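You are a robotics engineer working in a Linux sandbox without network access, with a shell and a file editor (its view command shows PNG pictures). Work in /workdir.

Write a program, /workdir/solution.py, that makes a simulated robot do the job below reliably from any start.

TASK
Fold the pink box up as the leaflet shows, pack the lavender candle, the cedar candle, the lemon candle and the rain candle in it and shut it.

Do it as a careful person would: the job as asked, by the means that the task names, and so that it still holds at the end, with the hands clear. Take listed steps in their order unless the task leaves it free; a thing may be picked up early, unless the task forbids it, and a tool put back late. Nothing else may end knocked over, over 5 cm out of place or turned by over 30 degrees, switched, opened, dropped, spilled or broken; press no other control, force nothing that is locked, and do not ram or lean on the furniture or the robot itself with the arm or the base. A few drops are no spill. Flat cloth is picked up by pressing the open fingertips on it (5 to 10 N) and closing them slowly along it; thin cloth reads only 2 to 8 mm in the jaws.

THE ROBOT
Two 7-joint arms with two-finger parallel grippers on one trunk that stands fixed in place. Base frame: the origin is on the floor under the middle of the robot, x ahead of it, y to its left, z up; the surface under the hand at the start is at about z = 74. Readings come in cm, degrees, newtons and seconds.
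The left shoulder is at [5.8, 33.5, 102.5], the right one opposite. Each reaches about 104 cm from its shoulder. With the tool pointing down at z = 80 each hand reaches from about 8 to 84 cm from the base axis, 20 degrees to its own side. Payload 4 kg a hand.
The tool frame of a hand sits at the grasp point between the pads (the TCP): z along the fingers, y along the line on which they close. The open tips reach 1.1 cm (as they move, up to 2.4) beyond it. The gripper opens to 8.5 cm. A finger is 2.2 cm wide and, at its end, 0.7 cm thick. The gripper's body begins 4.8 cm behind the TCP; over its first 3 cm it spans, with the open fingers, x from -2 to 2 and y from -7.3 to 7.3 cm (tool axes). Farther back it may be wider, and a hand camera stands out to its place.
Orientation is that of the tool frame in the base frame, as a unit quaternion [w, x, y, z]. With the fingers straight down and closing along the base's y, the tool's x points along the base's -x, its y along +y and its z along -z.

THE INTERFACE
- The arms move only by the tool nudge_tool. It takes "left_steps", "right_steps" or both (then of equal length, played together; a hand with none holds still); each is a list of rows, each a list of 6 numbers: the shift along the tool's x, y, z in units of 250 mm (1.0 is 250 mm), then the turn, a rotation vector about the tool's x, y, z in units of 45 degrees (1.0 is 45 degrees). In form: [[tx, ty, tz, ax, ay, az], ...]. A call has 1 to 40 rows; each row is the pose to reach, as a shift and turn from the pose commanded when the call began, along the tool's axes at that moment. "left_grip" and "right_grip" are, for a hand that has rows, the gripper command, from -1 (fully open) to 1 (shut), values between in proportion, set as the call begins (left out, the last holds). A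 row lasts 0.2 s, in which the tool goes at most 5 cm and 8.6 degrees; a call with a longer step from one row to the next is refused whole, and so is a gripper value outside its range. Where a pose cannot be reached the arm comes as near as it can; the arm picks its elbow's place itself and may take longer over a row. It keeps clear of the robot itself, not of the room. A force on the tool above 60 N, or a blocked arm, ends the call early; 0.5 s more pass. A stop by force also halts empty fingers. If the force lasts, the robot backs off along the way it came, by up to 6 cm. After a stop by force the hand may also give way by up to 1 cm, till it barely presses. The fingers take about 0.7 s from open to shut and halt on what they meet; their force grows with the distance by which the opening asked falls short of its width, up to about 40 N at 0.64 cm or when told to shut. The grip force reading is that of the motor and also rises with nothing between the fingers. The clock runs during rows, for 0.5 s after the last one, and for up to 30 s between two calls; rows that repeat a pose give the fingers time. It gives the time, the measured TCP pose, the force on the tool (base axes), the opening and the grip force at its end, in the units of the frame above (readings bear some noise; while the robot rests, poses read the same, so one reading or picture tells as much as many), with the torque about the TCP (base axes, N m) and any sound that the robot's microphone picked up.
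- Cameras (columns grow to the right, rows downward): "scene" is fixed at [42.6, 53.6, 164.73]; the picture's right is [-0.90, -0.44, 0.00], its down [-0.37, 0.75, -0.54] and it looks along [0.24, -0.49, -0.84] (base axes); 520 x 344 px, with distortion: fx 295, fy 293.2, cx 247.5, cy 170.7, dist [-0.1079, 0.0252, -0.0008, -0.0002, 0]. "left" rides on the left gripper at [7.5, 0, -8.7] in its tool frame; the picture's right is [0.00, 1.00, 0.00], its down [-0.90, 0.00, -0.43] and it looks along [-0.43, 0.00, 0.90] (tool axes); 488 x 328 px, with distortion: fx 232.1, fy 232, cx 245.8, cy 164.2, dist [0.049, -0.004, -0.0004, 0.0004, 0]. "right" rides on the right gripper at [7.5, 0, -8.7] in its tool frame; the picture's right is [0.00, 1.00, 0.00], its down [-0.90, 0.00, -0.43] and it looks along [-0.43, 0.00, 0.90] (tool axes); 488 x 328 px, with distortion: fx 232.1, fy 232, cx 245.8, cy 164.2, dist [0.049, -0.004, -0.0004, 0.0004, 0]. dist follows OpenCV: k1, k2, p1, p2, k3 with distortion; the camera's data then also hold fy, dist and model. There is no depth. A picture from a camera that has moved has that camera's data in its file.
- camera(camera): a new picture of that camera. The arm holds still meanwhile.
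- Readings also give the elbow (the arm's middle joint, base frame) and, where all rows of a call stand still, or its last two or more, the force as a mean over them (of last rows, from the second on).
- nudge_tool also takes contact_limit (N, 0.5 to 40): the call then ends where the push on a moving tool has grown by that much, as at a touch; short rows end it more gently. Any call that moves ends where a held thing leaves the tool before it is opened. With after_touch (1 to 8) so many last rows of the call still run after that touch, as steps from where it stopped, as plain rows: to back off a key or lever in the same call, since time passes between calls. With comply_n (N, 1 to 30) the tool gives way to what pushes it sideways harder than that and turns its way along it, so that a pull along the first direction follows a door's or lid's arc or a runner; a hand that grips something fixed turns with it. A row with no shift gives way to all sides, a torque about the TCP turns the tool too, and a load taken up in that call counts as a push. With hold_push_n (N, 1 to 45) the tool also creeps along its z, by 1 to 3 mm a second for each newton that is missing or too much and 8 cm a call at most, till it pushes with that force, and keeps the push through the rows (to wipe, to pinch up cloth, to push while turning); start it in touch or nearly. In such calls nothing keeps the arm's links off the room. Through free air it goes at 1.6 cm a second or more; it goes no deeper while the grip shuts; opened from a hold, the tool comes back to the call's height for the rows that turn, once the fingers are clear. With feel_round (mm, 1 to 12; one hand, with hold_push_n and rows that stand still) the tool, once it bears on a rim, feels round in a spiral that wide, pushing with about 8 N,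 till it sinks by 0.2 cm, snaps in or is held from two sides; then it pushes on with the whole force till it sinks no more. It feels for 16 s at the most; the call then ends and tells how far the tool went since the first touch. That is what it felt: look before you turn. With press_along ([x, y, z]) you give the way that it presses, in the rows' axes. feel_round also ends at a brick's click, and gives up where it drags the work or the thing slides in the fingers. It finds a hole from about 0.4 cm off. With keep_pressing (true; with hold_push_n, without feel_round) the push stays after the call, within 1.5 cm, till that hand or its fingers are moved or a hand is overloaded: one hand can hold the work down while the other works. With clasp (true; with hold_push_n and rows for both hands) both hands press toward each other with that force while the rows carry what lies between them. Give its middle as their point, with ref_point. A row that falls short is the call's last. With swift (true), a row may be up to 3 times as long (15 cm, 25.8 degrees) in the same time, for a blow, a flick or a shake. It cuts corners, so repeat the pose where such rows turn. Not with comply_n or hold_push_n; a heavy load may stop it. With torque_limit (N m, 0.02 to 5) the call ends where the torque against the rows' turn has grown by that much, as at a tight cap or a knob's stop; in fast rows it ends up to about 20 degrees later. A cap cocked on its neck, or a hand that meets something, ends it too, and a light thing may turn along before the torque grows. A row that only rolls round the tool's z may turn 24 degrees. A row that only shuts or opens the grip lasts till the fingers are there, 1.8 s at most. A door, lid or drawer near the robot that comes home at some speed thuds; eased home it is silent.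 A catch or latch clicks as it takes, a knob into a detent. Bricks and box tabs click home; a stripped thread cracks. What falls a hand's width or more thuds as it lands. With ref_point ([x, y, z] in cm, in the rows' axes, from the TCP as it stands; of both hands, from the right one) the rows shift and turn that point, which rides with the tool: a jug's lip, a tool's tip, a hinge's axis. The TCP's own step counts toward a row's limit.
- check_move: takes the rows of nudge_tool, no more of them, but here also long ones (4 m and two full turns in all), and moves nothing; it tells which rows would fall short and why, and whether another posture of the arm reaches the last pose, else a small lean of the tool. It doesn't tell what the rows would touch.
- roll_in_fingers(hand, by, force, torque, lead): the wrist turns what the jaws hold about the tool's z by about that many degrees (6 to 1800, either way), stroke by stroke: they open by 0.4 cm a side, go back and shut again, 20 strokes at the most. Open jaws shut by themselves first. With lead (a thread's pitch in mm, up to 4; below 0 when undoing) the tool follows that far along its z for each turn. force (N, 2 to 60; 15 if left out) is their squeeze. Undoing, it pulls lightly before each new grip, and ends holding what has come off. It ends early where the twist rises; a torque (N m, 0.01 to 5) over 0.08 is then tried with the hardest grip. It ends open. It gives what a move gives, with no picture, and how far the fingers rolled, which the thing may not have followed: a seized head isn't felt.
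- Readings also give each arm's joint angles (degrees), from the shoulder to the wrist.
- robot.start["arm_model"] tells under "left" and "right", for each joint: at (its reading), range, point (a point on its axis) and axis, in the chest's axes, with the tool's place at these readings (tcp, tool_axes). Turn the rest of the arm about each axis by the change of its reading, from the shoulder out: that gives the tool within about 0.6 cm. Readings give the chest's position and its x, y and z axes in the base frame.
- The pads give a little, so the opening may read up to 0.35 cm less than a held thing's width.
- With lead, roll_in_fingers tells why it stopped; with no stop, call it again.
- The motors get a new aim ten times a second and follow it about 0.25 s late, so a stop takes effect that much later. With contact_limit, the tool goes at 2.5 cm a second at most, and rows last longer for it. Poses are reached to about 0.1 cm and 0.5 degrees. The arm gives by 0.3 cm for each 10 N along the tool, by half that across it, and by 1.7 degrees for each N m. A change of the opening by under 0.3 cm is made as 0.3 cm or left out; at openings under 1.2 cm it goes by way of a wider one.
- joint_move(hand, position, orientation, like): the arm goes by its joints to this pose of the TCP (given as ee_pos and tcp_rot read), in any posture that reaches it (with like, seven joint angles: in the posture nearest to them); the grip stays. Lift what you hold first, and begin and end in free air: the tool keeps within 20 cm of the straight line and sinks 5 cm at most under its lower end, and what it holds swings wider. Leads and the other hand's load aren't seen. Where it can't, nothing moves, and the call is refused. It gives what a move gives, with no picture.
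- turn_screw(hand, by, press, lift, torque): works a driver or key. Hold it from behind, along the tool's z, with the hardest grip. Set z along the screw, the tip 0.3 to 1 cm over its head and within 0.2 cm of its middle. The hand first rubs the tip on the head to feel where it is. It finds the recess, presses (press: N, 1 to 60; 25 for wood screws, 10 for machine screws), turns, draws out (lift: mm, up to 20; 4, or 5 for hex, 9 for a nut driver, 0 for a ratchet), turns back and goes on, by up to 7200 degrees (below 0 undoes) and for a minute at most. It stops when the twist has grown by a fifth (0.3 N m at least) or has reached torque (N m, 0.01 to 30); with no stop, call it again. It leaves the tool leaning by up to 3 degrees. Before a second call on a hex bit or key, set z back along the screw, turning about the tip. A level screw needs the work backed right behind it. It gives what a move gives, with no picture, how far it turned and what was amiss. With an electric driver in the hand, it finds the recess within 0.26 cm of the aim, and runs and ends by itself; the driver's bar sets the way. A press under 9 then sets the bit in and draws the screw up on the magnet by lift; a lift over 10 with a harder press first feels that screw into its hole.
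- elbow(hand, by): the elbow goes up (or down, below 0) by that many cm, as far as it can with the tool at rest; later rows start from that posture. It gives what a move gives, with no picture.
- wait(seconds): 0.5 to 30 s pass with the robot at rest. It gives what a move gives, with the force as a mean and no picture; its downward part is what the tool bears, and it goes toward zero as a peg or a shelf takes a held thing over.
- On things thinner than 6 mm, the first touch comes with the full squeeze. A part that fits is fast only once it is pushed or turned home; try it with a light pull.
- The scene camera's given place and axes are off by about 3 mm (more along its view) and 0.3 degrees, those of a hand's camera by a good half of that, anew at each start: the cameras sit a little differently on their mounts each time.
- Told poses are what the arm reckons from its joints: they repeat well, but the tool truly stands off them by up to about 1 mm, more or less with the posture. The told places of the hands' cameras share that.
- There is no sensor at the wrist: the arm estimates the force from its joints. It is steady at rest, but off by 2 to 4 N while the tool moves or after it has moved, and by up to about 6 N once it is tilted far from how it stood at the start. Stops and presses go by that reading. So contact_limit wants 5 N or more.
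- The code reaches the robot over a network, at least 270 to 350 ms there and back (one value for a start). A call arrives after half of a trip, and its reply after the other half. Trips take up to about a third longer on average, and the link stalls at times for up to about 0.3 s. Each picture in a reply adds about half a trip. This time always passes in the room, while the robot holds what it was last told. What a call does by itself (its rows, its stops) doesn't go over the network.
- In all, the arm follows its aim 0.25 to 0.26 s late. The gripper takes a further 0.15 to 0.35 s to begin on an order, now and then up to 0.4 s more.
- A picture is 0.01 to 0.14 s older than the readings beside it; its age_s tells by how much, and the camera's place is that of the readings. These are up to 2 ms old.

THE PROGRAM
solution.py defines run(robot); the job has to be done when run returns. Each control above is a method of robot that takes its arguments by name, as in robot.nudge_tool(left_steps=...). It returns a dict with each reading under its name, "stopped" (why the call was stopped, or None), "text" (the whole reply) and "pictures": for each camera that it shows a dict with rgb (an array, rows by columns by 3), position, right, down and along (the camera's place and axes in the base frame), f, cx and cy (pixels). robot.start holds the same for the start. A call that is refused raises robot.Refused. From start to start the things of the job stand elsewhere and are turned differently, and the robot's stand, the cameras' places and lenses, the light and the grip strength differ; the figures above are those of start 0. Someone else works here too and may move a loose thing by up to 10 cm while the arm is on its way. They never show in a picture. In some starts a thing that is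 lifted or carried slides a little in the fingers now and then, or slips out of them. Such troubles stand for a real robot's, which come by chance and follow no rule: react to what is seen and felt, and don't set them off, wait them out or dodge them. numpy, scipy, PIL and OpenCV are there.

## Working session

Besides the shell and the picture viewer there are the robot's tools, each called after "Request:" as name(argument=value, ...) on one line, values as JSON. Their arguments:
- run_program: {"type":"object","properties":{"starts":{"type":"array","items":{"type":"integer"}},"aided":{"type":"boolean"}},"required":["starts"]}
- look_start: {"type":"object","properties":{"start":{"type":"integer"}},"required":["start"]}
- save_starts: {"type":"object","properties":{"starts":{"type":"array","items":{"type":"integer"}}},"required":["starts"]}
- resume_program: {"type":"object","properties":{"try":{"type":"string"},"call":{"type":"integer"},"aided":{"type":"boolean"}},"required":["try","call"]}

Start 0 reads:
t: 0.0
left_ee_pos: [47.58, 26.24, 100.19]
left_tcp_rot: [0.001, 0.0, 1.0, 0.0]
left_contact_force: [0.0, 0.0, 0.0]
left_ft_torque: [0.0, 0.0, 0.0]
left_width: 8.52
left_gripper_force: 0.1
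left_joint angles: [-19.4, 22.7, -40.4, 92.5, 15.4, 70.4, 156.0]
left_elbow: [20.69, 38.91, 141.51]
right_ee_pos: [51.5, -17.34, 100.15]
right_tcp_rot: [0.001, 0.0, 1.0, 0.0]
right_contact_force: [0.0, 0.0, 0.0]
right_ft_torque: [0.0, 0.0, 0.0]
right_width: 8.52
right_gripper_force: 0.1
right_joint angles: [-9.0, 33.0, -47.4, 80.7, 24.3, 76.7, 140.7]
right_elbow: [28.11, -37.21, 138.01]
chest position: [-0.0, 0.0, 102.48]
chest axes: [[1.0, 0.0, 0.0], [0.0, 1.0, 0.0], [0.0, 0.0, 1.0]]
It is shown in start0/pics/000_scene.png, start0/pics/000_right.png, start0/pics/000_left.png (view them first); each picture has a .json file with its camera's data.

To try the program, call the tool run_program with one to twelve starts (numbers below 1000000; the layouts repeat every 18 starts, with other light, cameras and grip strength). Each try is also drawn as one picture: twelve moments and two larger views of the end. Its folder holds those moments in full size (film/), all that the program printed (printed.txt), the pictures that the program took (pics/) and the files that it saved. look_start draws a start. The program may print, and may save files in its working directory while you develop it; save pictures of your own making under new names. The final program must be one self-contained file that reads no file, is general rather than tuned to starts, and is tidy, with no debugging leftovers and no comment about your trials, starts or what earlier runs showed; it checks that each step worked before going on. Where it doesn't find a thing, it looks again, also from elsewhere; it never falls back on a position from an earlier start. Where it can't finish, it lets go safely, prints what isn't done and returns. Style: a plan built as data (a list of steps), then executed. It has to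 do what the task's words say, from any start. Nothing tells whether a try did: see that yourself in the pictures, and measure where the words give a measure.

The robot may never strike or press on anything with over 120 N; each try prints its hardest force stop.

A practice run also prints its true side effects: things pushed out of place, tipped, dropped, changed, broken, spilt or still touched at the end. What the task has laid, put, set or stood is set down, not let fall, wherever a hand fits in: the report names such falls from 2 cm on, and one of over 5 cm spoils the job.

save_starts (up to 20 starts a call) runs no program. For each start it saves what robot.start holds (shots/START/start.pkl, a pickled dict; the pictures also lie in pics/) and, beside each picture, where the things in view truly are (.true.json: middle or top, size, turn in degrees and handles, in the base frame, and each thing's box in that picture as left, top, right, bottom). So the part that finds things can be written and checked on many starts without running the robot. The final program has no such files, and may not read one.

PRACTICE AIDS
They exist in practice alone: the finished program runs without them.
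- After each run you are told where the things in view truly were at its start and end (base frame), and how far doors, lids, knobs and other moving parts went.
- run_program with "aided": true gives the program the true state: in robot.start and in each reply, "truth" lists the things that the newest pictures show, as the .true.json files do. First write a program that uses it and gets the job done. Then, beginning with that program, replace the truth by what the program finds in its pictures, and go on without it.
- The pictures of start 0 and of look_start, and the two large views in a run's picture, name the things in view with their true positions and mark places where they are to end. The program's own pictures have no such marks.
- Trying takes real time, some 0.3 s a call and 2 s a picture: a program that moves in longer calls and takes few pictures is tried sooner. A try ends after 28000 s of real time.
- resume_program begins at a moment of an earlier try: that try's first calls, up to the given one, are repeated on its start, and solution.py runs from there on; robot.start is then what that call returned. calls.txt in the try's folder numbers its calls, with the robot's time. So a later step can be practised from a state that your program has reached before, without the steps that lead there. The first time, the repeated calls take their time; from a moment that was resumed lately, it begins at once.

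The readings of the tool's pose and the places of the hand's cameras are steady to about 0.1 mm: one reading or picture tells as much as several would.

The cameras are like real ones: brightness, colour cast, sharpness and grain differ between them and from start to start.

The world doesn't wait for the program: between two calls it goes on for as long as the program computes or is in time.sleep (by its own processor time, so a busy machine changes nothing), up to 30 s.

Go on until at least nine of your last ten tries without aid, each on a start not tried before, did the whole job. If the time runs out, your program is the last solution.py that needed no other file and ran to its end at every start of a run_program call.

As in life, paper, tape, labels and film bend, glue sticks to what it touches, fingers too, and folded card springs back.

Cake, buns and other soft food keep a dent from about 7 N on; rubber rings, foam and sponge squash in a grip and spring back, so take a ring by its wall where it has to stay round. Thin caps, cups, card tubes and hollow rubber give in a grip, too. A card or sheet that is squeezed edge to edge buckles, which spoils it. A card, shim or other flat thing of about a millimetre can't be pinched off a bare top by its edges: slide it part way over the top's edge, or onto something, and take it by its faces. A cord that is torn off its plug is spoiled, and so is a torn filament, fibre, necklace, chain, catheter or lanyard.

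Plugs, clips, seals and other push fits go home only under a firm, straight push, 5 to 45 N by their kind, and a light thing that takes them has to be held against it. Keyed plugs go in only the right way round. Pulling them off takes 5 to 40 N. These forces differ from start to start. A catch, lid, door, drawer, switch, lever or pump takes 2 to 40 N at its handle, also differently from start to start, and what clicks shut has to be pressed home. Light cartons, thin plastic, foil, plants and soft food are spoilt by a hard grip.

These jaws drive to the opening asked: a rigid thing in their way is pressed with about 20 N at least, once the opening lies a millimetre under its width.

```bash
cd /workdir; ls -laR . | head -50; cat start0/pics/*.json
```

```text
.:
total 16
drwxr-xr-x  4 agent agent 4096 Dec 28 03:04 .
drwxr-xr-x 22 root  root  4096 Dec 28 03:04 ..
drwxr-xr-x  2 agent agent 4096 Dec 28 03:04 pics
drwxr-xr-x  3 agent agent 4096 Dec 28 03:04 start0

./pics:
total 8
drwxr-xr-x 2 agent agent 4096 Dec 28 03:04 .
drwxr-xr-x 4 agent agent 4096 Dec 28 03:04 ..

./start0:
total 12
drwxr-xr-x 3 agent agent 4096 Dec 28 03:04 .
drwxr-xr-x 4 agent agent 4096 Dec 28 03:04 ..
drwxr-xr-x 2 agent agent 4096 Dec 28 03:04 pics

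./start0/pics:
total 764
drwxr-xr-x 2 agent agent   4096 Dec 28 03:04 .
drwxr-xr-x 3 agent agent   4096 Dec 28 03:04 ..
-rw-r--r-- 1 agent agent    270 Jan  1  1970 000_left.json
-rw-r--r-- 1 agent agent 219567 Jan  1  1970 000_left.png
-rw-r--r-- 1 agent agent    268 Jan  1  1970 000_right.json
-rw-r--r-- 1 agent agent 233752 Jan  1  1970 000_right.png
-rw-r--r-- 1 agent agent    274 Jan  1  1970 000_scene.json
-rw-r--r-- 1 agent agent 300846 Jan  1  1970 000_scene.png
{"position": [40.1, 26.26, 108.89], "right": [0.0016, 1.0, -0.0003], "down": [0.9022, -0.0013, 0.4313], "along": [0.4313, -0.001, -0.9022], "f": 232.1, "cx": 245.8, "cy": 164.2, "fy": 232.0, "dist": [0.049, -0.004, -0.0004, 0.0004, 0], "model": "radial", "age_s": 0.024}{"position": [44.08, -17.32, 108.77], "right": [0.001, 1.0, 0.0], "down": [0.9025, -0.0009, 0.4308], "along": [0.4308, -0.0005, -0.9025], "f": 232.1, "cx": 245.8, "cy": 164.2, "fy": 232.0, "dist": [0.049, -0.004, -0.0004, 0.0004, 0], "model": "radial", "age_s": 0.032}{"position": [42.6, 53.6, 164.73], "right": [-0.8963, -0.4435, 0.0], "down": [-0.372, 0.7517, -0.5446], "along": [0.2416, -0.4881, -0.8387], "f": 295.0, "cx": 247.5, "cy": 170.7, "fy": 293.2, "dist": [-0.1079, 0.0252, -0.0008, -0.0002, 0], "model": "radial", "age_s": 0.076}
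```

View /workdir/start0/pics/000_scene.png

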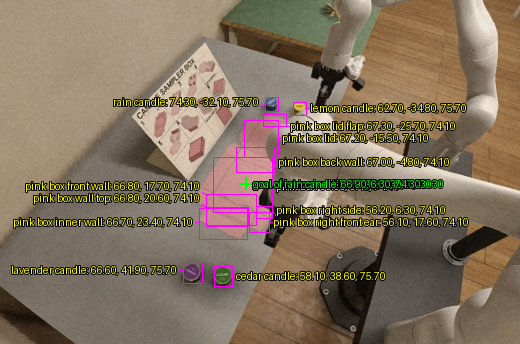

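View /workdir/start0/pics/000_right.png

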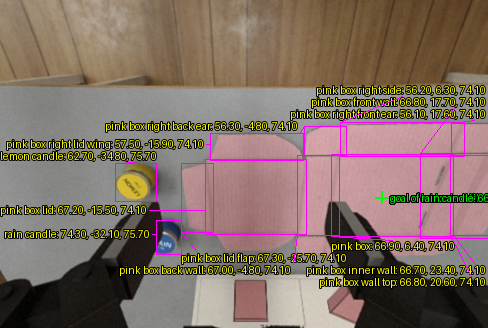

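View /workdir/start0/pics/000_left.png

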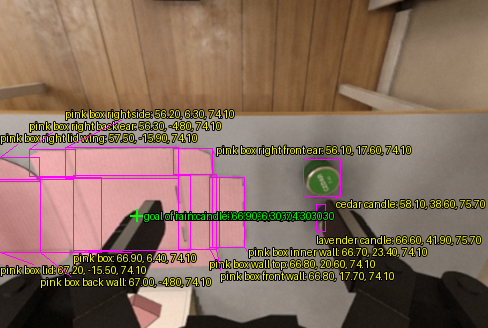

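Request:
save_starts(starts=[0,1,2,3,4,5,6,7,8,9,10,11,12,13,14,15,16,17])

```text
shots/0: start.pkl, pics/000_scene.true.json, pics/000_right.true.json, pics/000_left.true.json
shots/1: start.pkl, pics/000_scene.true.json, pics/000_right.true.json, pics/000_left.true.json
shots/2: start.pkl, pics/000_scene.true.json, pics/000_right.true.json, pics/000_left.true.json
shots/3: start.pkl, pics/000_scene.true.json, pics/000_right.true.json, pics/000_left.true.json
shots/4: start.pkl, pics/000_scene.true.json, pics/000_right.true.json, pics/000_left.true.json
shots/5: start.pkl, pics/000_scene.true.json, pics/000_right.true.json, pics/000_left.true.json
shots/6: start.pkl, pics/000_scene.true.json, pics/000_right.true.json, pics/000_left.true.json
shots/7: start.pkl, pics/000_scene.true.json, pics/000_right.true.json, pics/000_left.true.json
shots/8: start.pkl, pics/000_scene.true.json, pics/000_right.true.json, pics/000_left.true.json
shots/9: start.pkl, pics/000_scene.true.json, pics/000_right.true.json, pics/000_left.true.json
shots/10: start.pkl, pics/000_scene.true.json, pics/000_right.true.json, pics/000_left.true.json
shots/11: start.pkl, pics/000_scene.true.json, pics/000_right.true.json, pics/000_left.true.json
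shots/12: start.pkl, pics/000_scene.true.json, pics/000_right.true.json, pics/000_left.true.json
shots/13: start.pkl, pics/000_scene.true.json, pics/000_right.true.json, pics/000_left.true.json
shots/14: start.pkl, pics/000_scene.true.json, pics/000_right.true.json, pics/000_left.true.json
shots/15: start.pkl, pics/000_scene.true.json, pics/000_right.true.json, pics/000_left.true.json
shots/16: start.pkl, pics/000_scene.true.json, pics/000_right.true.json, pics/000_left.true.json
shots/17: start.pkl, pics/000_scene.true.json, pics/000_right.true.json, pics/000_left.true.json
```

```bash
cd /workdir; ls -R shots | head -40; nproc; free -g; python3 -c "import cv2, scipy, numpy, sys; print(cv2.__version__, scipy.__version__, numpy.__version__, sys.version)"; pip list 2>/dev/null
```

```text
shots:
0
1
10
11
12
13
14
15
16
17
2
3
4
5
6
7
8
9

shots/0:
pics
start.pkl

shots/0/pics:
000_left.json
000_left.png
000_left.true.json
000_right.json
000_right.png
000_right.true.json
000_scene.json
000_scene.png
000_scene.true.json

shots/1:
pics
start.pkl

shots/1/pics:
2
               total        used        free      shared  buff/cache   available
Mem:               3           0           3           0           0           3
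Swap:              0           0           0
4.12.0 1.16.1 2.3.5 3.13.15 (main, Aug  5 2026, 12:25:43) [GCC 15.3.0]
```

```bash
cd /workdir; python3 -c "
import json
d=json.load(open('shots/0/pics/000_scene.true.json'))
print(type(d))
for x in (d if isinstance(d,list) else d.items()): print(x)
"; python3 -c "
import pickle
d=pickle.load(open('/workdir/shots/0/start.pkl','rb'))
for k,v in d.items():
    if k=='pictures':
        for c,p in v.items(): print(c,{kk:(vv if kk!='rgb' else vv.shape) for kk,vv in p.items()})
    else: print(k,v)
"
```

```text
<class 'dict'>
('time_s', 0.0)
('things', [{'name': 'pink box', 'centre': [66.9, 6.4, 74.1], 'size': [16.3, 17.3, 0.3], 'yaw': -179.0, 'tilt': 0, 'foot_top_z': [74.0, 74.3], 'box': [213, 157, 272, 212]}, {'name': 'lavender candle', 'centre': [66.6, 41.9, 75.7], 'size': [5.1, 5.1, 3.4], 'yaw': 0.0, 'tilt': 0, 'foot_top_z': [74.0, 77.4], 'box': [183, 263, 202, 283]}, {'name': 'pink box inside', 'top': [66.9, 6.3, 74.3], 'size': [13.6, 13.6], 'yaw': -179.0}, {'name': 'cedar candle', 'centre': [58.1, 38.6, 75.7], 'size': [5.1, 5.1, 3.4], 'yaw': -152.0, 'tilt': 0, 'foot_top_z': [74.0, 77.4], 'box': [214, 266, 232, 286]}, {'name': 'lemon candle', 'centre': [62.7, -34.8, 75.7], 'size': [5.1, 5.1, 3.4], 'yaw': -153.0, 'tilt': 0, 'foot_top_z': [74.0, 77.4], 'box': [293, 102, 306, 115]}, {'name': 'rain candle', 'centre': [74.3, -32.1, 75.7], 'size': [5.1, 5.1, 3.4], 'yaw': 71.0, 'tilt': 0, 'foot_top_z': [74.0, 77.4], 'box': [265, 97, 278, 111]}, {'name': 'pink box right lid wing', 'centre': [57.5, -15.9, 74.1], 'handles': [[56.0, -17.1, 74.1]], 'moves': 'turns', 'axis': [-0.01, 1.0, 0.0], 'pivot': [59.5, -15.6, 74.1], 'now': 0.0, 'shut_open': [90.0, 0.0]}, {'name': 'pink box right front ear', 'centre': [56.1, 17.6, 74.1], 'handles':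 [[56.5, 19.9, 74.1]], 'moves': 'turns', 'axis': [1.0, 0.01, 0.0], 'pivot': [56.1, 14.7, 74.1], 'now': -0.0, 'shut_open': [90.0, 0.0], 'box': [249, 212, 269, 232]}, {'name': 'pink box right back ear', 'centre': [56.3, -4.8, 74.1], 'handles': [[56.8, -7.0, 74.1]], 'moves': 'turns', 'axis': [-1.0, -0.01, 0.0], 'pivot': [56.2, -2.0, 74.1], 'now': 0.0, 'shut_open': [90.0, 0.0]}, {'name': 'pink box lid', 'centre': [67.2, -15.5, 74.1], 'moves': 'turns', 'axis': [-1.0, -0.01, 0.0], 'pivot': [67.1, -7.3, 74.1], 'now': 0.0, 'shut_open': [90.0, 0.0], 'box': [244, 120, 278, 157]}, {'name': 'pink box lid flap', 'centre': [67.3, -25.7, 74.1], 'handles': [[67.3, -27.1, 74.1]], 'moves': 'turns', 'axis': [-1.0, -0.01, 0.0], 'pivot': [67.2, -23.6, 74.1], 'now': 0.0, 'shut_open': [90.0, 0.0], 'box': [263, 114, 286, 126]}, {'name': 'pink box inner wall', 'centre': [66.7, 23.4, 74.1], 'handles': [[66.7, 25.1, 74.1]], 'moves': 'turns', 'axis': [1.0, 0.01, 0.0], 'pivot': [66.8, 20.9, 74.1], 'now': -0.0, 'shut_open': [90.0, 0.0], 'box': [199, 208, 247, 239]}, {'name': 'pink box back wall', 'centre': [67.0, -4.8, 74.1], 'moves': 'turns', 'axis': [-1.0, -0.01, 0.0], 'pivot': [67.0, -2.2, 74.1], 'now': -0.0, 'shut_open': [90.0, 0.0], 'box': [236, 147, 274, 172]}, {'name': 'pink box wall top', 'centre': [66.8, 20.6, 74.1], 'moves': 'turns', 'axis': [1.0, 0.01, 0.0], 'pivot': [66.8, 20.2, 74.1], 'now': -0.0, 'shut_open': [90.0, 0.0], 'box': [206, 207, 248, 226]}, {'name': 'pink box front wall', 'centre': [66.8, 17.7, 74.1], 'moves': 'turns', 'axis': [1.0, 0.01, 0.0], 'pivot': [66.8, 15.1, 74.1], 'now': -0.0, 'shut_open': [90.0, 0.0], 'box': [206, 194, 256, 225]}, {'name': 'pink box right side', 'centre': [56.2, 6.3, 74.1], 'moves': 'turns', 'axis': [-0.01, 1.0, 0.0], 'pivot': [58.8, 6.4, 74.1], 'now':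 -0.0, 'shut_open': [90.0, 0.0], 'box': [256, 206, 272, 218]}])
stopped None
text t: 0.0
left_ee_pos: [47.58, 26.24, 100.19]
left_tcp_rot: [0.001, 0.0, 1.0, 0.0]
left_contact_force: [0.0, 0.0, 0.0]
left_ft_torque: [0.0, 0.0, 0.0]
left_width: 8.52
left_gripper_force: 0.1
left_joint angles: [-19.4, 22.7, -40.4, 92.5, 15.4, 70.4, 156.0]
left_elbow: [20.69, 38.91, 141.51]
right_ee_pos: [51.5, -17.34, 100.15]
right_tcp_rot: [0.001, 0.0, 1.0, 0.0]
right_contact_force: [0.0, 0.0, 0.0]
right_ft_torque: [0.0, 0.0, 0.0]
right_width: 8.52
right_gripper_force: 0.1
right_joint angles: [-9.0, 33.0, -47.4, 80.7, 24.3, 76.7, 140.7]
right_elbow: [28.11, -37.21, 138.01]
chest position: [-0.0, 0.0, 102.48]
chest axes: [[1.0, 0.0, 0.0], [0.0, 1.0, 0.0], [0.0, 0.0, 1.0]]
t 0.0
left_ee_pos [47.58, 26.24, 100.19]
left_tcp_rot [0.001, 0.0, 1.0, 0.0]
left_contact_force [0.0, 0.0, 0.0]
left_ft_torque [0.0, 0.0, 0.0]
left_width 8.52
left_gripper_force 0.1
left_joint angles [-19.4, 22.7, -40.4, 92.5, 15.4, 70.4, 156.0]
left_elbow [20.69, 38.91, 141.51]
right_ee_pos [51.5, -17.34, 100.15]
right_tcp_rot [0.001, 0.0, 1.0, 0.0]
right_contact_force [0.0, 0.0, 0.0]
right_ft_torque [0.0, 0.0, 0.0]
right_width 8.52
right_gripper_force 0.1
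right_joint angles [-9.0, 33.0, -47.4, 80.7, 24.3, 76.7, 140.7]
right_elbow [28.11, -37.21, 138.01]
chest position [-0.0, 0.0, 102.48]
chest axes [[1.0, 0.0, 0.0], [0.0, 1.0, 0.0], [0.0, 0.0, 1.0]]
scene {'position': array([ 42.6 ,  53.6 , 164.73]), 'right': array([-0.8963, -0.4435,  0.    ]), 'down': array([-0.372 ,  0.7517, -0.5446]), 'along': array([ 0.2416, -0.4881, -0.8387]), 'f': 295.0, 'cx': 247.5, 'cy': 170.7, 'fy': 293.2, 'dist': array([-0.1079,  0.0252, -0.0008, -0.0002,  0.    ]), 'model': 'radial', 'age_s': 0.076, 'rgb': (344, 520, 3)}
right {'position': array([ 44.08, -17.32, 108.77]), 'right': array([0.001, 1.   , 0.   ]), 'down': array([ 9.025e-01, -9.000e-04,  4.308e-01]), 'along': array([ 4.308e-01, -5.000e-04, -9.025e-01]), 'f': 232.1, 'cx': 245.8, 'cy': 164.2, 'fy': 232.0, 'dist': array([ 0.049 , -0.004 , -0.0004,  0.0004,  0.    ]), 'model': 'radial', 'age_s': 0.032, 'rgb': (328, 488, 3)}
left {'position': array([ 40.1 ,  26.26, 108.89]), 'right': array([ 1.6e-03,  1.0e+00, -3.0e-04]), 'down': array([ 0.9022, -0.0013,  0.4313]), 'along': array([ 0.4313, -0.001 , -0.9022]), 'f': 232.1, 'cx': 245.8, 'cy': 164.2, 'fy': 232.0, 'dist': array([ 0.049 , -0.004 , -0.0004,  0.0004,  0.    ]), 'model': 'radial', 'age_s': 0.024, 'rgb': (328, 488, 3)}
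arm_model {'left': {'at': [-19.4, 22.66, -40.4, 92.53, 15.38, 70.44, 156.02], 'range': [[-175.0, 175.0], [-126.0, 126.0], [-175.0, 175.0], [2.0, 145.0], [-175.0, 175.0], [-117.0, 117.0], [-175.0, 175.0]], 'point': [[6.0, 33.0, -12.84], [5.82, 33.51, 0.0], [13.25, 36.8, 19.41], [20.7, 38.91, 38.99], [38.45, 30.34, 32.19], [47.57, 26.26, 28.65], [47.58, 26.24, 11.91]], 'axis': [[0.0, 0.0, -1.0], [-0.3321, 0.9432, 0.0], [0.3633, 0.1279, 0.9228], [0.3112, 0.917, -0.2496], [0.8612, -0.3832, -0.3339], [0.4066, 0.9136, 0.0004], [0.001, 0.0, -1.0]], 'slides': [False, False, False, False, False, False, False], 'tcp': [47.59, 26.24, -2.3], 'tool_axes': [[-1.0, 0.0001, -0.001], [0.0001, 1.0, 0.0], [0.001, 0.0, -1.0]]}, 'right': {'at': [-8.97, 33.01, -47.39, 80.72, 24.34, 76.72, 140.73], 'range': [[-175.0, 175.0], [-126.0, 126.0], [-175.0, 175.0], [2.0, 145.0], [-175.0, 175.0], [-117.0, 117.0], [-175.0, 175.0]], 'point': [[6.0, -33.0, -12.84], [5.92, -33.53, 0.0], [17.14, -35.95, 17.64], [28.14, -37.25, 35.54], [43.52, -23.91, 31.02], [51.49, -17.37, 28.6], [51.5, -17.35, 11.86]], 'axis': [[0.0, 0.0, 1.0], [0.1559, 0.9878, 0.0], [-0.5382, 0.0849, -0.8385], [-0.5041, 0.7649, 0.401], [-0.7534, -0.6164, 0.2288], [-0.6333, 0.7739, -0.0002], [-0.0009, -0.0005, 1.0]], 'slides': [False, False, False, False, False, False, False], 'tcp': [51.51, -17.34, -2.35], 'tool_axes': [[-1.0, -0.0003, -0.0009], [-0.0003, 1.0, 0.0005], [0.0009, 0.0005, -1.0]]}}
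```

```bash
cd /workdir; mkdir -p my; python3 -c "
from PIL import Image
import numpy as np
for g in range(3):
    W=Image.new('RGB',(520*3,344*2))
    for i in range(6):
        W.paste(Image.open(f'shots/{g*6+i}/pics/000_scene.png'),((i%3)*520,(i//3)*344))
    W.save(f'my/sc{g}.png')
Image.open('shots/0/pics/000_scene.png').crop((110,30,340,300)).resize((1150,1350),Image.LANCZOS).save('my/z.png')
"
```

```text
(no output)
```

View /workdir/my/z.png

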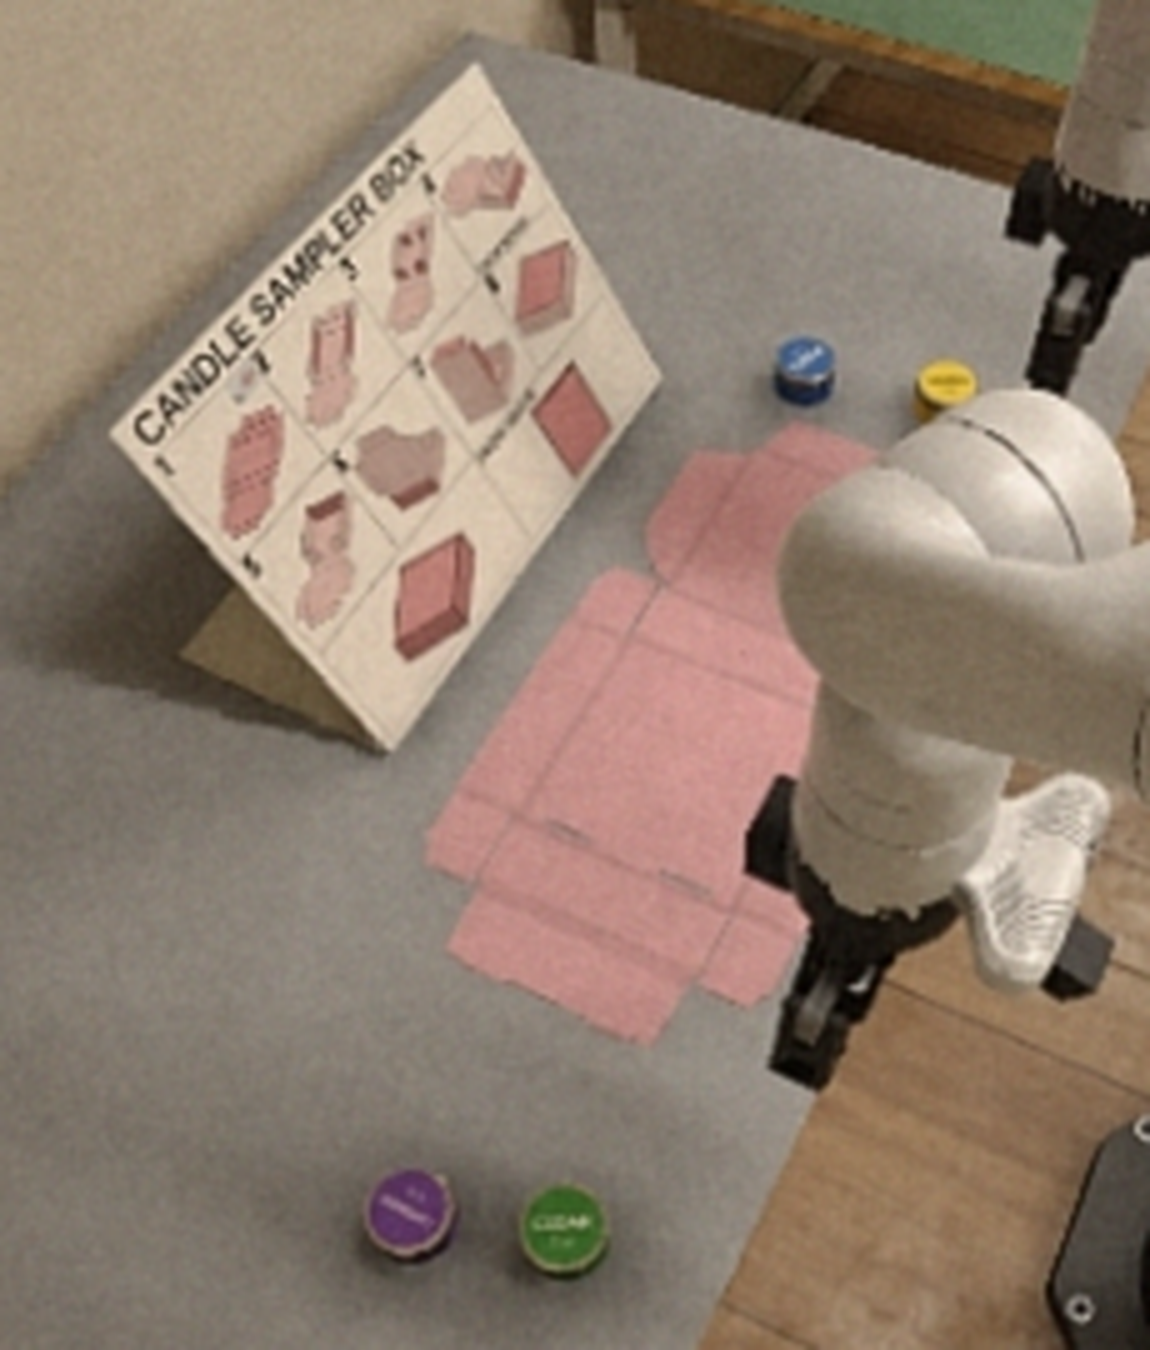

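View /workdir/my/sc0.png

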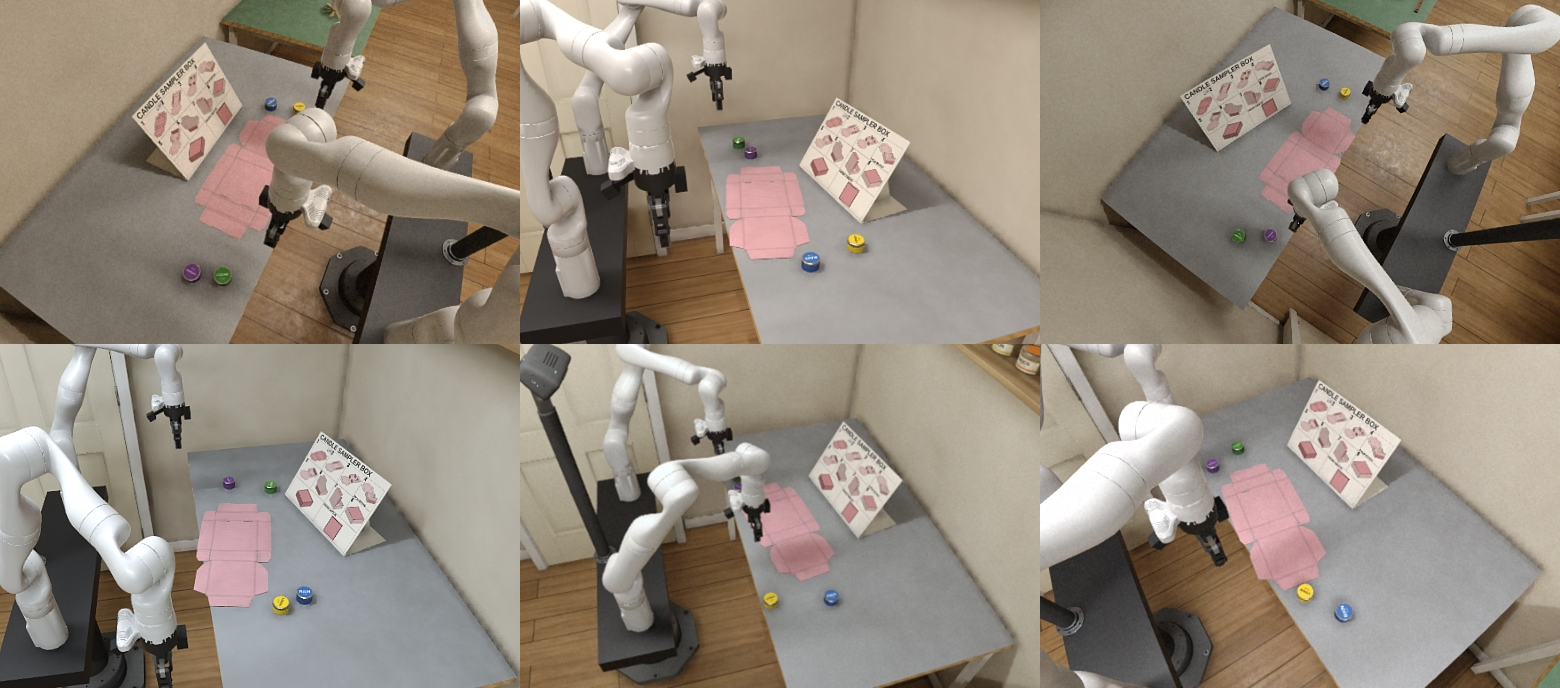

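View /workdir/my/sc1.png

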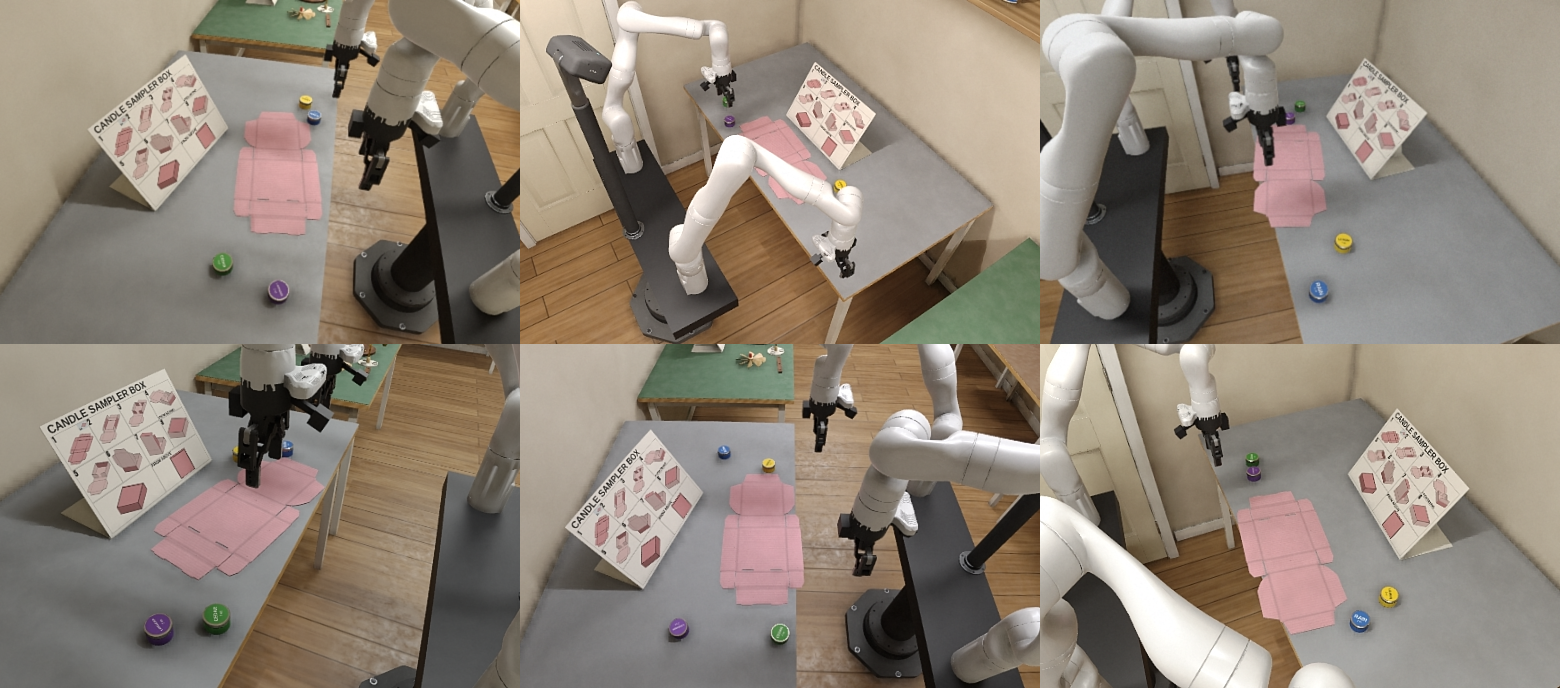

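View /workdir/my/sc2.png

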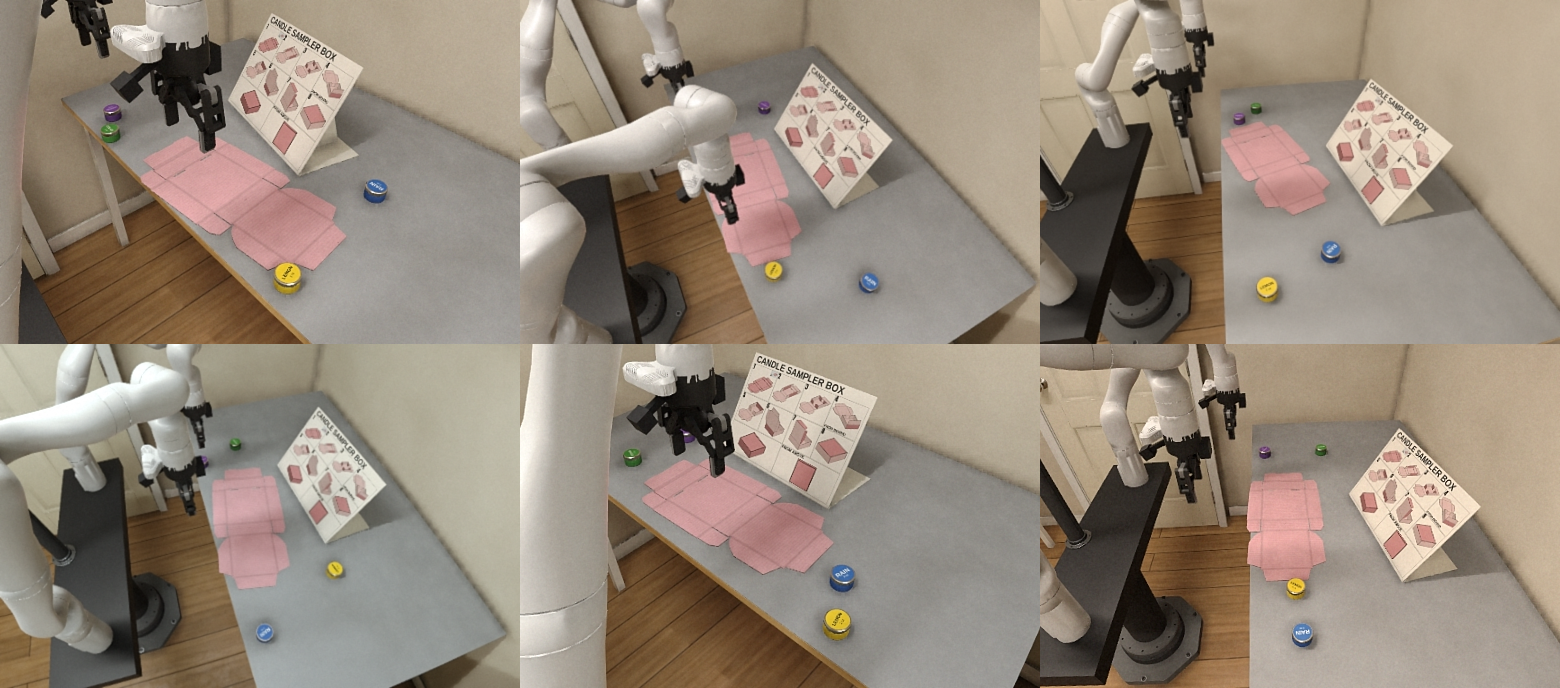

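```bash
cd /workdir; cat > my/tr.py <<'E'
import json,numpy as np
def truth(s):
    T={}
    for c in ('scene','left','right'):
        for t in json.load(open(f'/workdir/shots/{s}/pics/000_{c}.true.json'))['things']:
            T.setdefault(t['name'],t)
    return T
E
python3 -c "
import sys; sys.path.insert(0,'my')
from tr import *
import pickle
for s in range(18):
    T=truth(s)
    b=T['pink box']
    d=pickle.load(open(f'shots/{s}/start.pkl','rb'))
    print(s,b['centre'],b['size'],b['yaw'],[ (n[:3],T[n]['centre'][:2],T[n]['size'][::2]) for n in T if 'candle' in n and 'box' not in n], d['left_ee_pos'],d['right_ee_pos'],d['chest position'])
names=set()
for s in range(18): names|=set(truth(s))
print(names)
for s in (0,1,3,9,10,11,17):
    T=truth(s); b=T['pink box']; a=np.radians(b['yaw']+180); R=np.array([[np.cos(a),np.sin(a)],[-np.sin(a),np.cos(a)]]); c=np.array(b['centre'][:2])
    print(s)
    for n,t in sorted(T.items()):
        if 'pivot' in t: print('  ',n, (R@(t['centre'][:2]-c)).round(2),'piv',(R@(t['pivot'][:2]-c)).round(2),t['pivot'][2],[(R@(h[:2]-c)).round(2) for h in t.get('handles',[])],t['shut_open'],t['now'])
"
```

```text
0 [66.9, 6.4, 74.1] [16.3, 17.3, 0.3] -179.0 [('lav', [66.6, 41.9], [5.1, 3.4]), ('ced', [58.1, 38.6], [5.1, 3.4]), ('lem', [62.7, -34.8], [5.1, 3.4]), ('rai', [74.3, -32.1], [5.1, 3.4])] [47.58, 26.24, 100.19] [51.5, -17.34, 100.15] [-0.0, 0.0, 102.48]
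1 [64.4, -0.4, 74.1] [16.3, 17.3, 0.3] 170.0 [('lav', [66.2, 28.5], [5.1, 3.4]), ('ced', [63.3, 38.9], [5.1, 3.4]), ('lem', [83.5, -35.9], [5.1, 3.4]), ('rai', [67.9, -40.1], [5.1, 3.4])] [51.96, 15.89, 103.83] [30.42, -57.64, 107.94] [0.0, 0.0, 102.5]
2 [65.8, 8.0, 74.1] [16.3, 17.3, 0.3] 178.0 [('lav', [60.5, 39.2], [5.1, 3.4]), ('ced', [71.0, 46.7], [5.1, 3.4]), ('lem', [68.3, -36.7], [5.1, 3.4]), ('rai', [79.5, -35.6], [5.1, 3.4])] [53.53, 28.04, 98.25] [52.35, -14.29, 103.39] [-0.01, -0.0, 102.48]
3 [66.5, 3.5, 74.1] [16.3, 17.3, 0.3] 168.0 [('lav', [69.1, 36.0], [5.1, 3.4]), ('ced', [85.8, 29.5], [5.1, 3.4]), ('lem', [74.7, -33.9], [5.1, 3.4]), ('rai', [82.9, -31.3], [5.1, 3.4])] [49.21, 23.07, 105.37] [41.03, -64.88, 98.13] [-0.0, -0.0, 102.48]
4 [66.2, 3.5, 74.2] [16.3, 17.3, 0.3] -172.0 [('lav', [53.6, 21.9], [5.1, 3.4]), ('ced', [54.4, 31.2], [5.1, 3.4]), ('lem', [51.6, -37.6], [5.1, 3.4]), ('rai', [72.6, -42.1], [5.1, 3.4])] [44.55, 11.38, 103.63] [49.81, -21.69, 97.22] [-0.01, -0.01, 102.49]
5 [67.7, 6.4, 74.1] [16.3, 17.3, 0.3] 170.0 [('lav', [59.4, 33.2], [5.1, 3.4]), ('ced', [72.8, 36.8], [5.1, 3.4]), ('lem', [60.3, -31.0], [5.1, 3.4]), ('rai', [66.3, -42.3], [5.1, 3.4])] [48.37, 24.85, 98.92] [41.46, -19.88, 107.87] [0.0, 0.02, 102.47]
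6 [65.5, 6.7, 74.1] [16.3, 17.3, 0.3] -170.0 [('lav', [59.2, 42.9], [5.1, 3.4]), ('ced', [74.4, 38.9], [5.1, 3.4]), ('lem', [61.2, -34.0], [5.1, 3.4]), ('rai', [57.0, -25.1], [5.1, 3.4])] [47.37, 26.69, 107.22] [52.58, -13.58, 98.5] [-0.0, 0.0, 102.48]
7 [65.5, 11.1, 74.1] [16.3, 17.3, 0.3] 177.0 [('lav', [55.8, 34.4], [5.1, 3.4]), ('ced', [61.7, 48.0], [5.1, 3.4]), ('lem', [77.0, -25.0], [5.1, 3.4])] [49.23, 23.06, 101.18] [43.67, -61.57, 98.1] [0.0, -0.0, 102.48]
8 [65.4, 14.7, 74.1] [16.3, 17.3, 0.3] 168.0 [('lav', [70.8, 36.5], [5.1, 3.4]), ('ced', [77.9, 44.9], [5.1, 3.4]), ('lem', [71.7, -29.3], [5.1, 3.4]), ('rai', [60.4, -41.9], [5.1, 3.4])] [48.78, 23.94, 102.83] [52.89, -12.41, 101.47] [0.01, -0.01, 102.48]
9 [66.5, 3.1, 74.1] [16.3, 17.3, 0.3] 167.0 [('lav', [63.1, 38.7], [5.1, 3.4]), ('ced', [54.5, 32.0], [5.1, 3.4]), ('lem', [76.5, -25.3], [5.1, 3.4]), ('rai', [65.4, -34.1], [5.1, 3.4])] [50.13, 20.99, 105.0] [51.54, -17.38, 98.18] [0.02, 0.0, 102.47]
10 [64.6, -3.1, 74.1] [16.3, 17.3, 0.3] -177.0 [('lav', [86.5, 25.5], [5.1, 3.4]), ('ced', [58.1, 25.6], [5.1, 3.4]), ('lem', [64.0, -40.7], [5.1, 3.4]), ('rai', [82.6, -47.8], [5.1, 3.4])] [42.79, 16.75, 106.37] [48.8, -23.99, 104.09] [-0.01, -0.01, 102.46]
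11 [65.4, 2.6, 74.1] [16.3, 17.3, 0.3] 171.0 [('lav', [66.3, 32.9], [5.1, 3.4]), ('ced', [68.5, 40.9], [5.1, 3.4]), ('lem', [83.3, -31.4], [5.1, 3.4]), ('rai', [72.1, -34.9], [5.1, 3.4])] [50.49, 20.06, 98.98] [41.29, -64.52, 98.72] [-0.01, -0.02, 102.48]
12 [62.1, 6.8, 74.1] [16.3, 17.3, 0.3] -174.0 [('lav', [56.4, 50.4], [5.1, 3.4]), ('ced', [50.9, 40.4], [5.1, 3.4]), ('lem', [53.9, -26.7], [5.1, 3.4]), ('rai', [87.0, -22.9], [5.1, 3.4])] [47.32, 26.82, 106.77] [43.92, -13.6, 106.92] [0.0, -0.01, 102.47]
13 [63.2, 4.5, 74.1] [16.3, 17.3, 0.3] 173.0 [('lav', [83.9, 32.1], [5.1, 3.4]), ('ced', [62.7, 41.1], [5.1, 3.4]), ('lem', [57.7, -33.3], [5.1, 3.4]), ('rai', [80.8, -47.8], [5.1, 3.4])] [50.51, 20.01, 101.07] [50.29, -20.65, 98.83] [0.03, 0.01, 102.5]
14 [64.8, 16.6, 74.1] [16.3, 17.3, 0.3] -162.0 [('lav', [56.6, 38.8], [5.1, 3.4]), ('ced', [64.7, 46.8], [5.1, 3.4]), ('lem', [58.9, -41.4], [5.1, 3.4]), ('rai', [76.8, -33.7], [5.1, 3.4])] [45.8, 29.28, 103.08] [44.35, -12.13, 106.05] [0.03, 0.0, 102.47]
15 [64.3, 2.8, 74.1] [16.3, 17.3, 0.3] 169.0 [('lav', [52.3, 29.5], [5.1, 3.4]), ('ced', [69.1, 36.4], [5.1, 3.4]), ('lem', [83.8, -33.5], [5.1, 3.4]), ('rai', [55.0, -45.9], [5.1, 3.4])] [51.56, 17.23, 99.66] [43.37, -15.29, 107.6] [0.01, 0.0, 102.48]
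16 [66.1, 13.6, 74.1] [16.3, 17.3, 0.3] -177.0 [('lav', [81.4, 42.0], [5.1, 3.4]), ('ced', [62.0, 43.9], [5.1, 3.4]), ('lem', [54.4, -34.5], [5.1, 3.4]), ('rai', [64.7, -28.7], [5.1, 3.4])] [49.78, 29.6, 106.49] [44.72, -10.63, 107.74] [0.0, 0.0, 102.5]
17 [65.7, 13.0, 74.1] [16.3, 17.3, 0.3] 178.0 [('lav', [59.4, 47.1], [5.1, 3.4]), ('ced', [84.6, 47.2], [5.1, 3.4]), ('lem', [66.3, -25.4], [5.1, 3.4]), ('rai', [66.6, -39.3], [5.1, 3.4])] [49.2, 23.03, 99.74] [43.15, -15.86, 105.69] [-0.0, -0.01, 102.5]
{'rain candle', 'pink box left front ear', 'pink box back wall', 'pink box wall top', 'pink box inner wall', 'lemon candle', 'cedar candle', 'pink box lid flap', 'pink box right back ear', 'pink box', 'pink box left side', 'pink box right side', 'lavender candle', 'pink box left lid wing', 'pink box right lid wing', 'pink box left back ear', 'pink box inside', 'pink box front wall', 'pink box lid', 'pink box right front ear'}
0
   pink box back wall [ -0.1 -11.2] piv [-0.05 -8.6 ] 74.1 [] [90.0, 0.0] -0.0
   pink box front wall [ 0.1 11.3] piv [0.05 8.7 ] 74.1 [] [90.0, 0.0] -0.0
   pink box inner wall [ 0.1 17. ] piv [ 0.15 14.5 ] 74.1 [array([ 0.13, 18.7 ])] [90.0, 0.0] -0.0
   pink box lid [ -0.08 -21.9 ] piv [ -0.04 -13.7 ] 74.1 [] [90.0, 0.0] 0.0
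   pink box lid flap [ -0.16 -32.1 ] piv [ -0.22 -30.  ] 74.1 [array([ -0.18, -33.5 ])] [90.0, 0.0] 0.0
   pink box right back ear [-10.79 -11.01] piv [-10.84  -8.21] 74.1 [array([-10.33, -13.22])] [90.0, 0.0] 0.0
   pink box right front ear [-10.6   11.39] piv [-10.65   8.49] 74.1 [array([-10.16,  13.68])] [90.0, 0.0] -0.0
   pink box right lid wing [ -9.79 -22.13] piv [ -7.78 -21.87] 74.1 [array([-11.31, -23.31])] [90.0, 0.0] 0.0
   pink box right side [-10.7    0.09] piv [-8.1   0.14] 74.1 [] [90.0, 0.0] -0.0
   pink box wall top [ 0.15 14.2 ] piv [ 0.14 13.8 ] 74.1 [] [90.0, 0.0] -0.0
1
   pink box back wall [ -0.06 -11.18] piv [-0.1  -8.65] 74.1 [] [90.0, 0.0] -0.0
   pink box front wall [-0.06 11.26] piv [-0.02  8.73] 74.1 [] [90.0, 0.0] -0.0
   pink box inner wall [-0.04 16.95] piv [-0.02 14.52] 74.1 [array([-0.04, 18.68])] [90.0, 0.0] -0.0
   pink box left front ear [10.71 11.23] piv [10.72  8.29] 74.1 [array([ 9.69, 13.59])] [90.0, 0.0] -0.0
   pink box left side [10.65  0.05] piv [8.12 0.01] 74.1 [] [90.0, 0.0] -0.0
   pink box right back ear [-10.73 -11.13] piv [-10.84  -8.21] 74.1 [array([-10.35, -13.3 ])] [90.0, 0.0] 0.0
   pink box right front ear [-10.73  11.31] piv [-10.81   8.35] 74.1 [array([-10.32,  13.61])] [90.0, 0.0] -0.0
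   pink box right side [-10.77   0.03] piv [-8.24  0.07] 74.1 [] [90.0, 0.0] -0.0
   pink box wall top [-0.05 14.11] piv [ 0.   13.81] 74.1 [] [90.0, 0.0] -0.0
3
   pink box front wall [ 0.08 11.16] piv [0.01 8.59] 74.1 [] [90.0, 0.0] -0.0
   pink box inner wall [ 0.09 16.89] piv [ 0.1  14.44] 74.1 [array([ 0.13, 18.63])] [90.0, 0.0] -0.0
   pink box left front ear [10.71 11.17] piv [10.83  8.23] 74.1 [array([ 9.72, 13.41])] [90.0, 0.0] -0.0
   pink box right back ear [-10.71 -11.17] piv [-10.8   -8.33] 74.1 [array([-10.35, -13.34])] [90.0, 0.0] 0.0
   pink box right front ear [-10.67  11.23] piv [-10.77   8.34] 74.1 [array([-10.24,  13.57])] [90.0, 0.0] -0.0
   pink box right side [-10.73  -0.03] piv [-8.18 -0.  ] 74.1 [] [90.0, 0.0] -0.0
   pink box wall top [ 0.07 14.12] piv [ 0.05 13.71] 74.1 [] [90.0, 0.0] -0.0
9
   pink box back wall [ -0.08 -11.21] piv [-0.06 -8.63] 74.1 [] [90.0, 0.0] 0.0
   pink box left back ear [ 10.69 -11.18] piv [10.74 -8.3 ] 74.1 [array([  9.66, -13.37])] [90.0, 0.0] 0.0
   pink box left lid wing [  9.66 -22.3 ] piv [  7.63 -21.95] 74.1 [array([ 11.15, -23.39])] [90.0, 0.0] 0.0
   pink box lid [ -0.08 -21.88] piv [-1.000e-02 -1.375e+01] 74.1 [] [90.0, 0.0] -0.0
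   pink box lid flap [ -0.07 -32.14] piv [-3.000e-02 -3.008e+01] 74.1 [array([ -0.05, -33.57])] [90.0, 0.0] -0.0
   pink box right back ear [-10.78 -11.11] piv [-10.82  -8.25] 74.1 [array([-10.36, -13.37])] [90.0, 0.0] 0.0
   pink box right front ear [-10.71  11.28] piv [-10.76   8.39] 74.1 [array([-10.31,  13.53])] [90.0, 0.0] 0.0
   pink box right lid wing [ -9.74 -22.26] piv [ -7.77 -21.91] 74.1 [array([-11.22, -23.42])] [90.0, 0.0] 0.0
   pink box right side [-10.77  -0.02] piv [-8.22  0.05] 74.1 [] [90.0, 0.0] 0.0
   pink box wall top [1.000e-02 1.417e+01] piv [1.000e-02 1.375e+01] 74.1 [] [90.0, 0.0] 0.0
10
   pink box back wall [ 1.000e-02 -1.122e+01] piv [ 0.04 -8.71] 74.1 [] [90.0, 0.0] -0.0
   pink box front wall [-1.000e-02  1.122e+01] piv [0.05 8.61] 74.1 [] [90.0, 0.0] -0.0
   pink box inner wall [-1.000e-02  1.692e+01] piv [ 0.05 14.42] 74.1 [array([ 0.07, 18.62])] [90.0, 0.0] -0.0
   pink box lid [  0.05 -21.93] piv [ -0.02 -13.82] 74.1 [] [90.0, 0.0] 0.0
   pink box lid flap [ 1.000e-02 -3.224e+01] piv [ 2.000e-02 -3.014e+01] 74.1 [array([  0.04, -33.55])] [90.0, 0.0] 0.0
   pink box right back ear [-10.7  -11.26] piv [-10.75  -8.35] 74.1 [array([-10.21, -13.38])] [90.0, 0.0] 0.0
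   pink box right front ear [-10.63  11.17] piv [-10.78   8.28] 74.1 [array([-10.21,  13.45])] [90.0, 0.0] -0.0
   pink box right lid wing [ -9.68 -22.32] piv [ -7.66 -21.93] 74.1 [array([-11.14, -23.45])] [90.0, 0.0] 0.0
   pink box right side [-10.72  -0.04] piv [-8.12 -0.08] 74.1 [] [90.0, 0.0] -0.0
   pink box wall top [ 0.04 14.12] piv [ 0.02 13.72] 74.1 [] [90.0, 0.0] -0.0
11
   pink box back wall [ -0.04 -11.24] piv [-0.04 -8.71] 74.1 [] [90.0, 0.0] -0.0
   pink box front wall [-0.06 11.23] piv [-0.05  8.6 ] 74.1 [] [90.0, 0.0] -0.0
   pink box inner wall [-0.04 16.9 ] piv [-0.05 14.37] 74.1 [array([-1.000e-02,  1.863e+01])] [90.0, 0.0] -0.0
   pink box left front ear [10.68 11.21] piv [10.74  8.28] 74.1 [array([ 9.61, 13.47])] [90.0, 0.0] -0.0
   pink box left side [10.64 -0.04] piv [ 8.1  -0.03] 74.1 [] [90.0, 0.0] -0.0
   pink box right back ear [-10.78 -11.22] piv [-10.82  -8.4 ] 74.1 [array([-10.33, -13.38])] [90.0, 0.0] 0.0
   pink box right front ear [-10.78  11.15] piv [-10.83   8.31] 74.1 [array([-10.33,  13.45])] [90.0, 0.0] -0.0
   pink box right side [-10.72  -0.08] piv [-8.19 -0.08] 74.1 [] [90.0, 0.0] -0.0
   pink box wall top [-0.   14.07] piv [-0.05 13.76] 74.1 [] [90.0, 0.0] -0.0
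17
   pink box back wall [ -0.11 -11.21] piv [ 0.   -8.61] 74.1 [] [90.0, 0.0] -0.0
   pink box front wall [ 0.11 11.31] piv [0.1  8.71] 74.1 [] [90.0, 0.0] -0.0
   pink box inner wall [ 0.21 17.02] piv [ 0.19 14.52] 74.1 [array([ 0.15, 18.72])] [90.0, 0.0] -0.0
   pink box left front ear [10.82 11.18] piv [10.92  8.29] 74.1 [array([ 9.84, 13.45])] [90.0, 0.0] -0.0
   pink box lid flap [ -0.28 -32.13] piv [ -0.25 -30.03] 74.1 [array([ -0.23, -33.53])] [90.0, 0.0] 0.0
   pink box right back ear [-10.72 -11.08] piv [-10.82  -8.18] 74.1 [array([-10.34, -13.27])] [90.0, 0.0] 0.0
   pink box right front ear [-10.6   11.34] piv [-10.7    8.43] 74.1 [array([-10.18,  13.65])] [90.0, 0.0] -0.0
   pink box right lid wing [ -9.83 -22.16] piv [ -7.84 -21.79] 74.1 [array([-11.39, -23.31])] [90.0, 0.0] 0.0
   pink box right side [-10.71   0.13] piv [-8.11  0.12] 74.1 [] [90.0, 0.0] -0.0
   pink box wall top [ 0.11 14.11] piv [ 0.12 13.81] 74.1 [] [90.0, 0.0] -0.0
```

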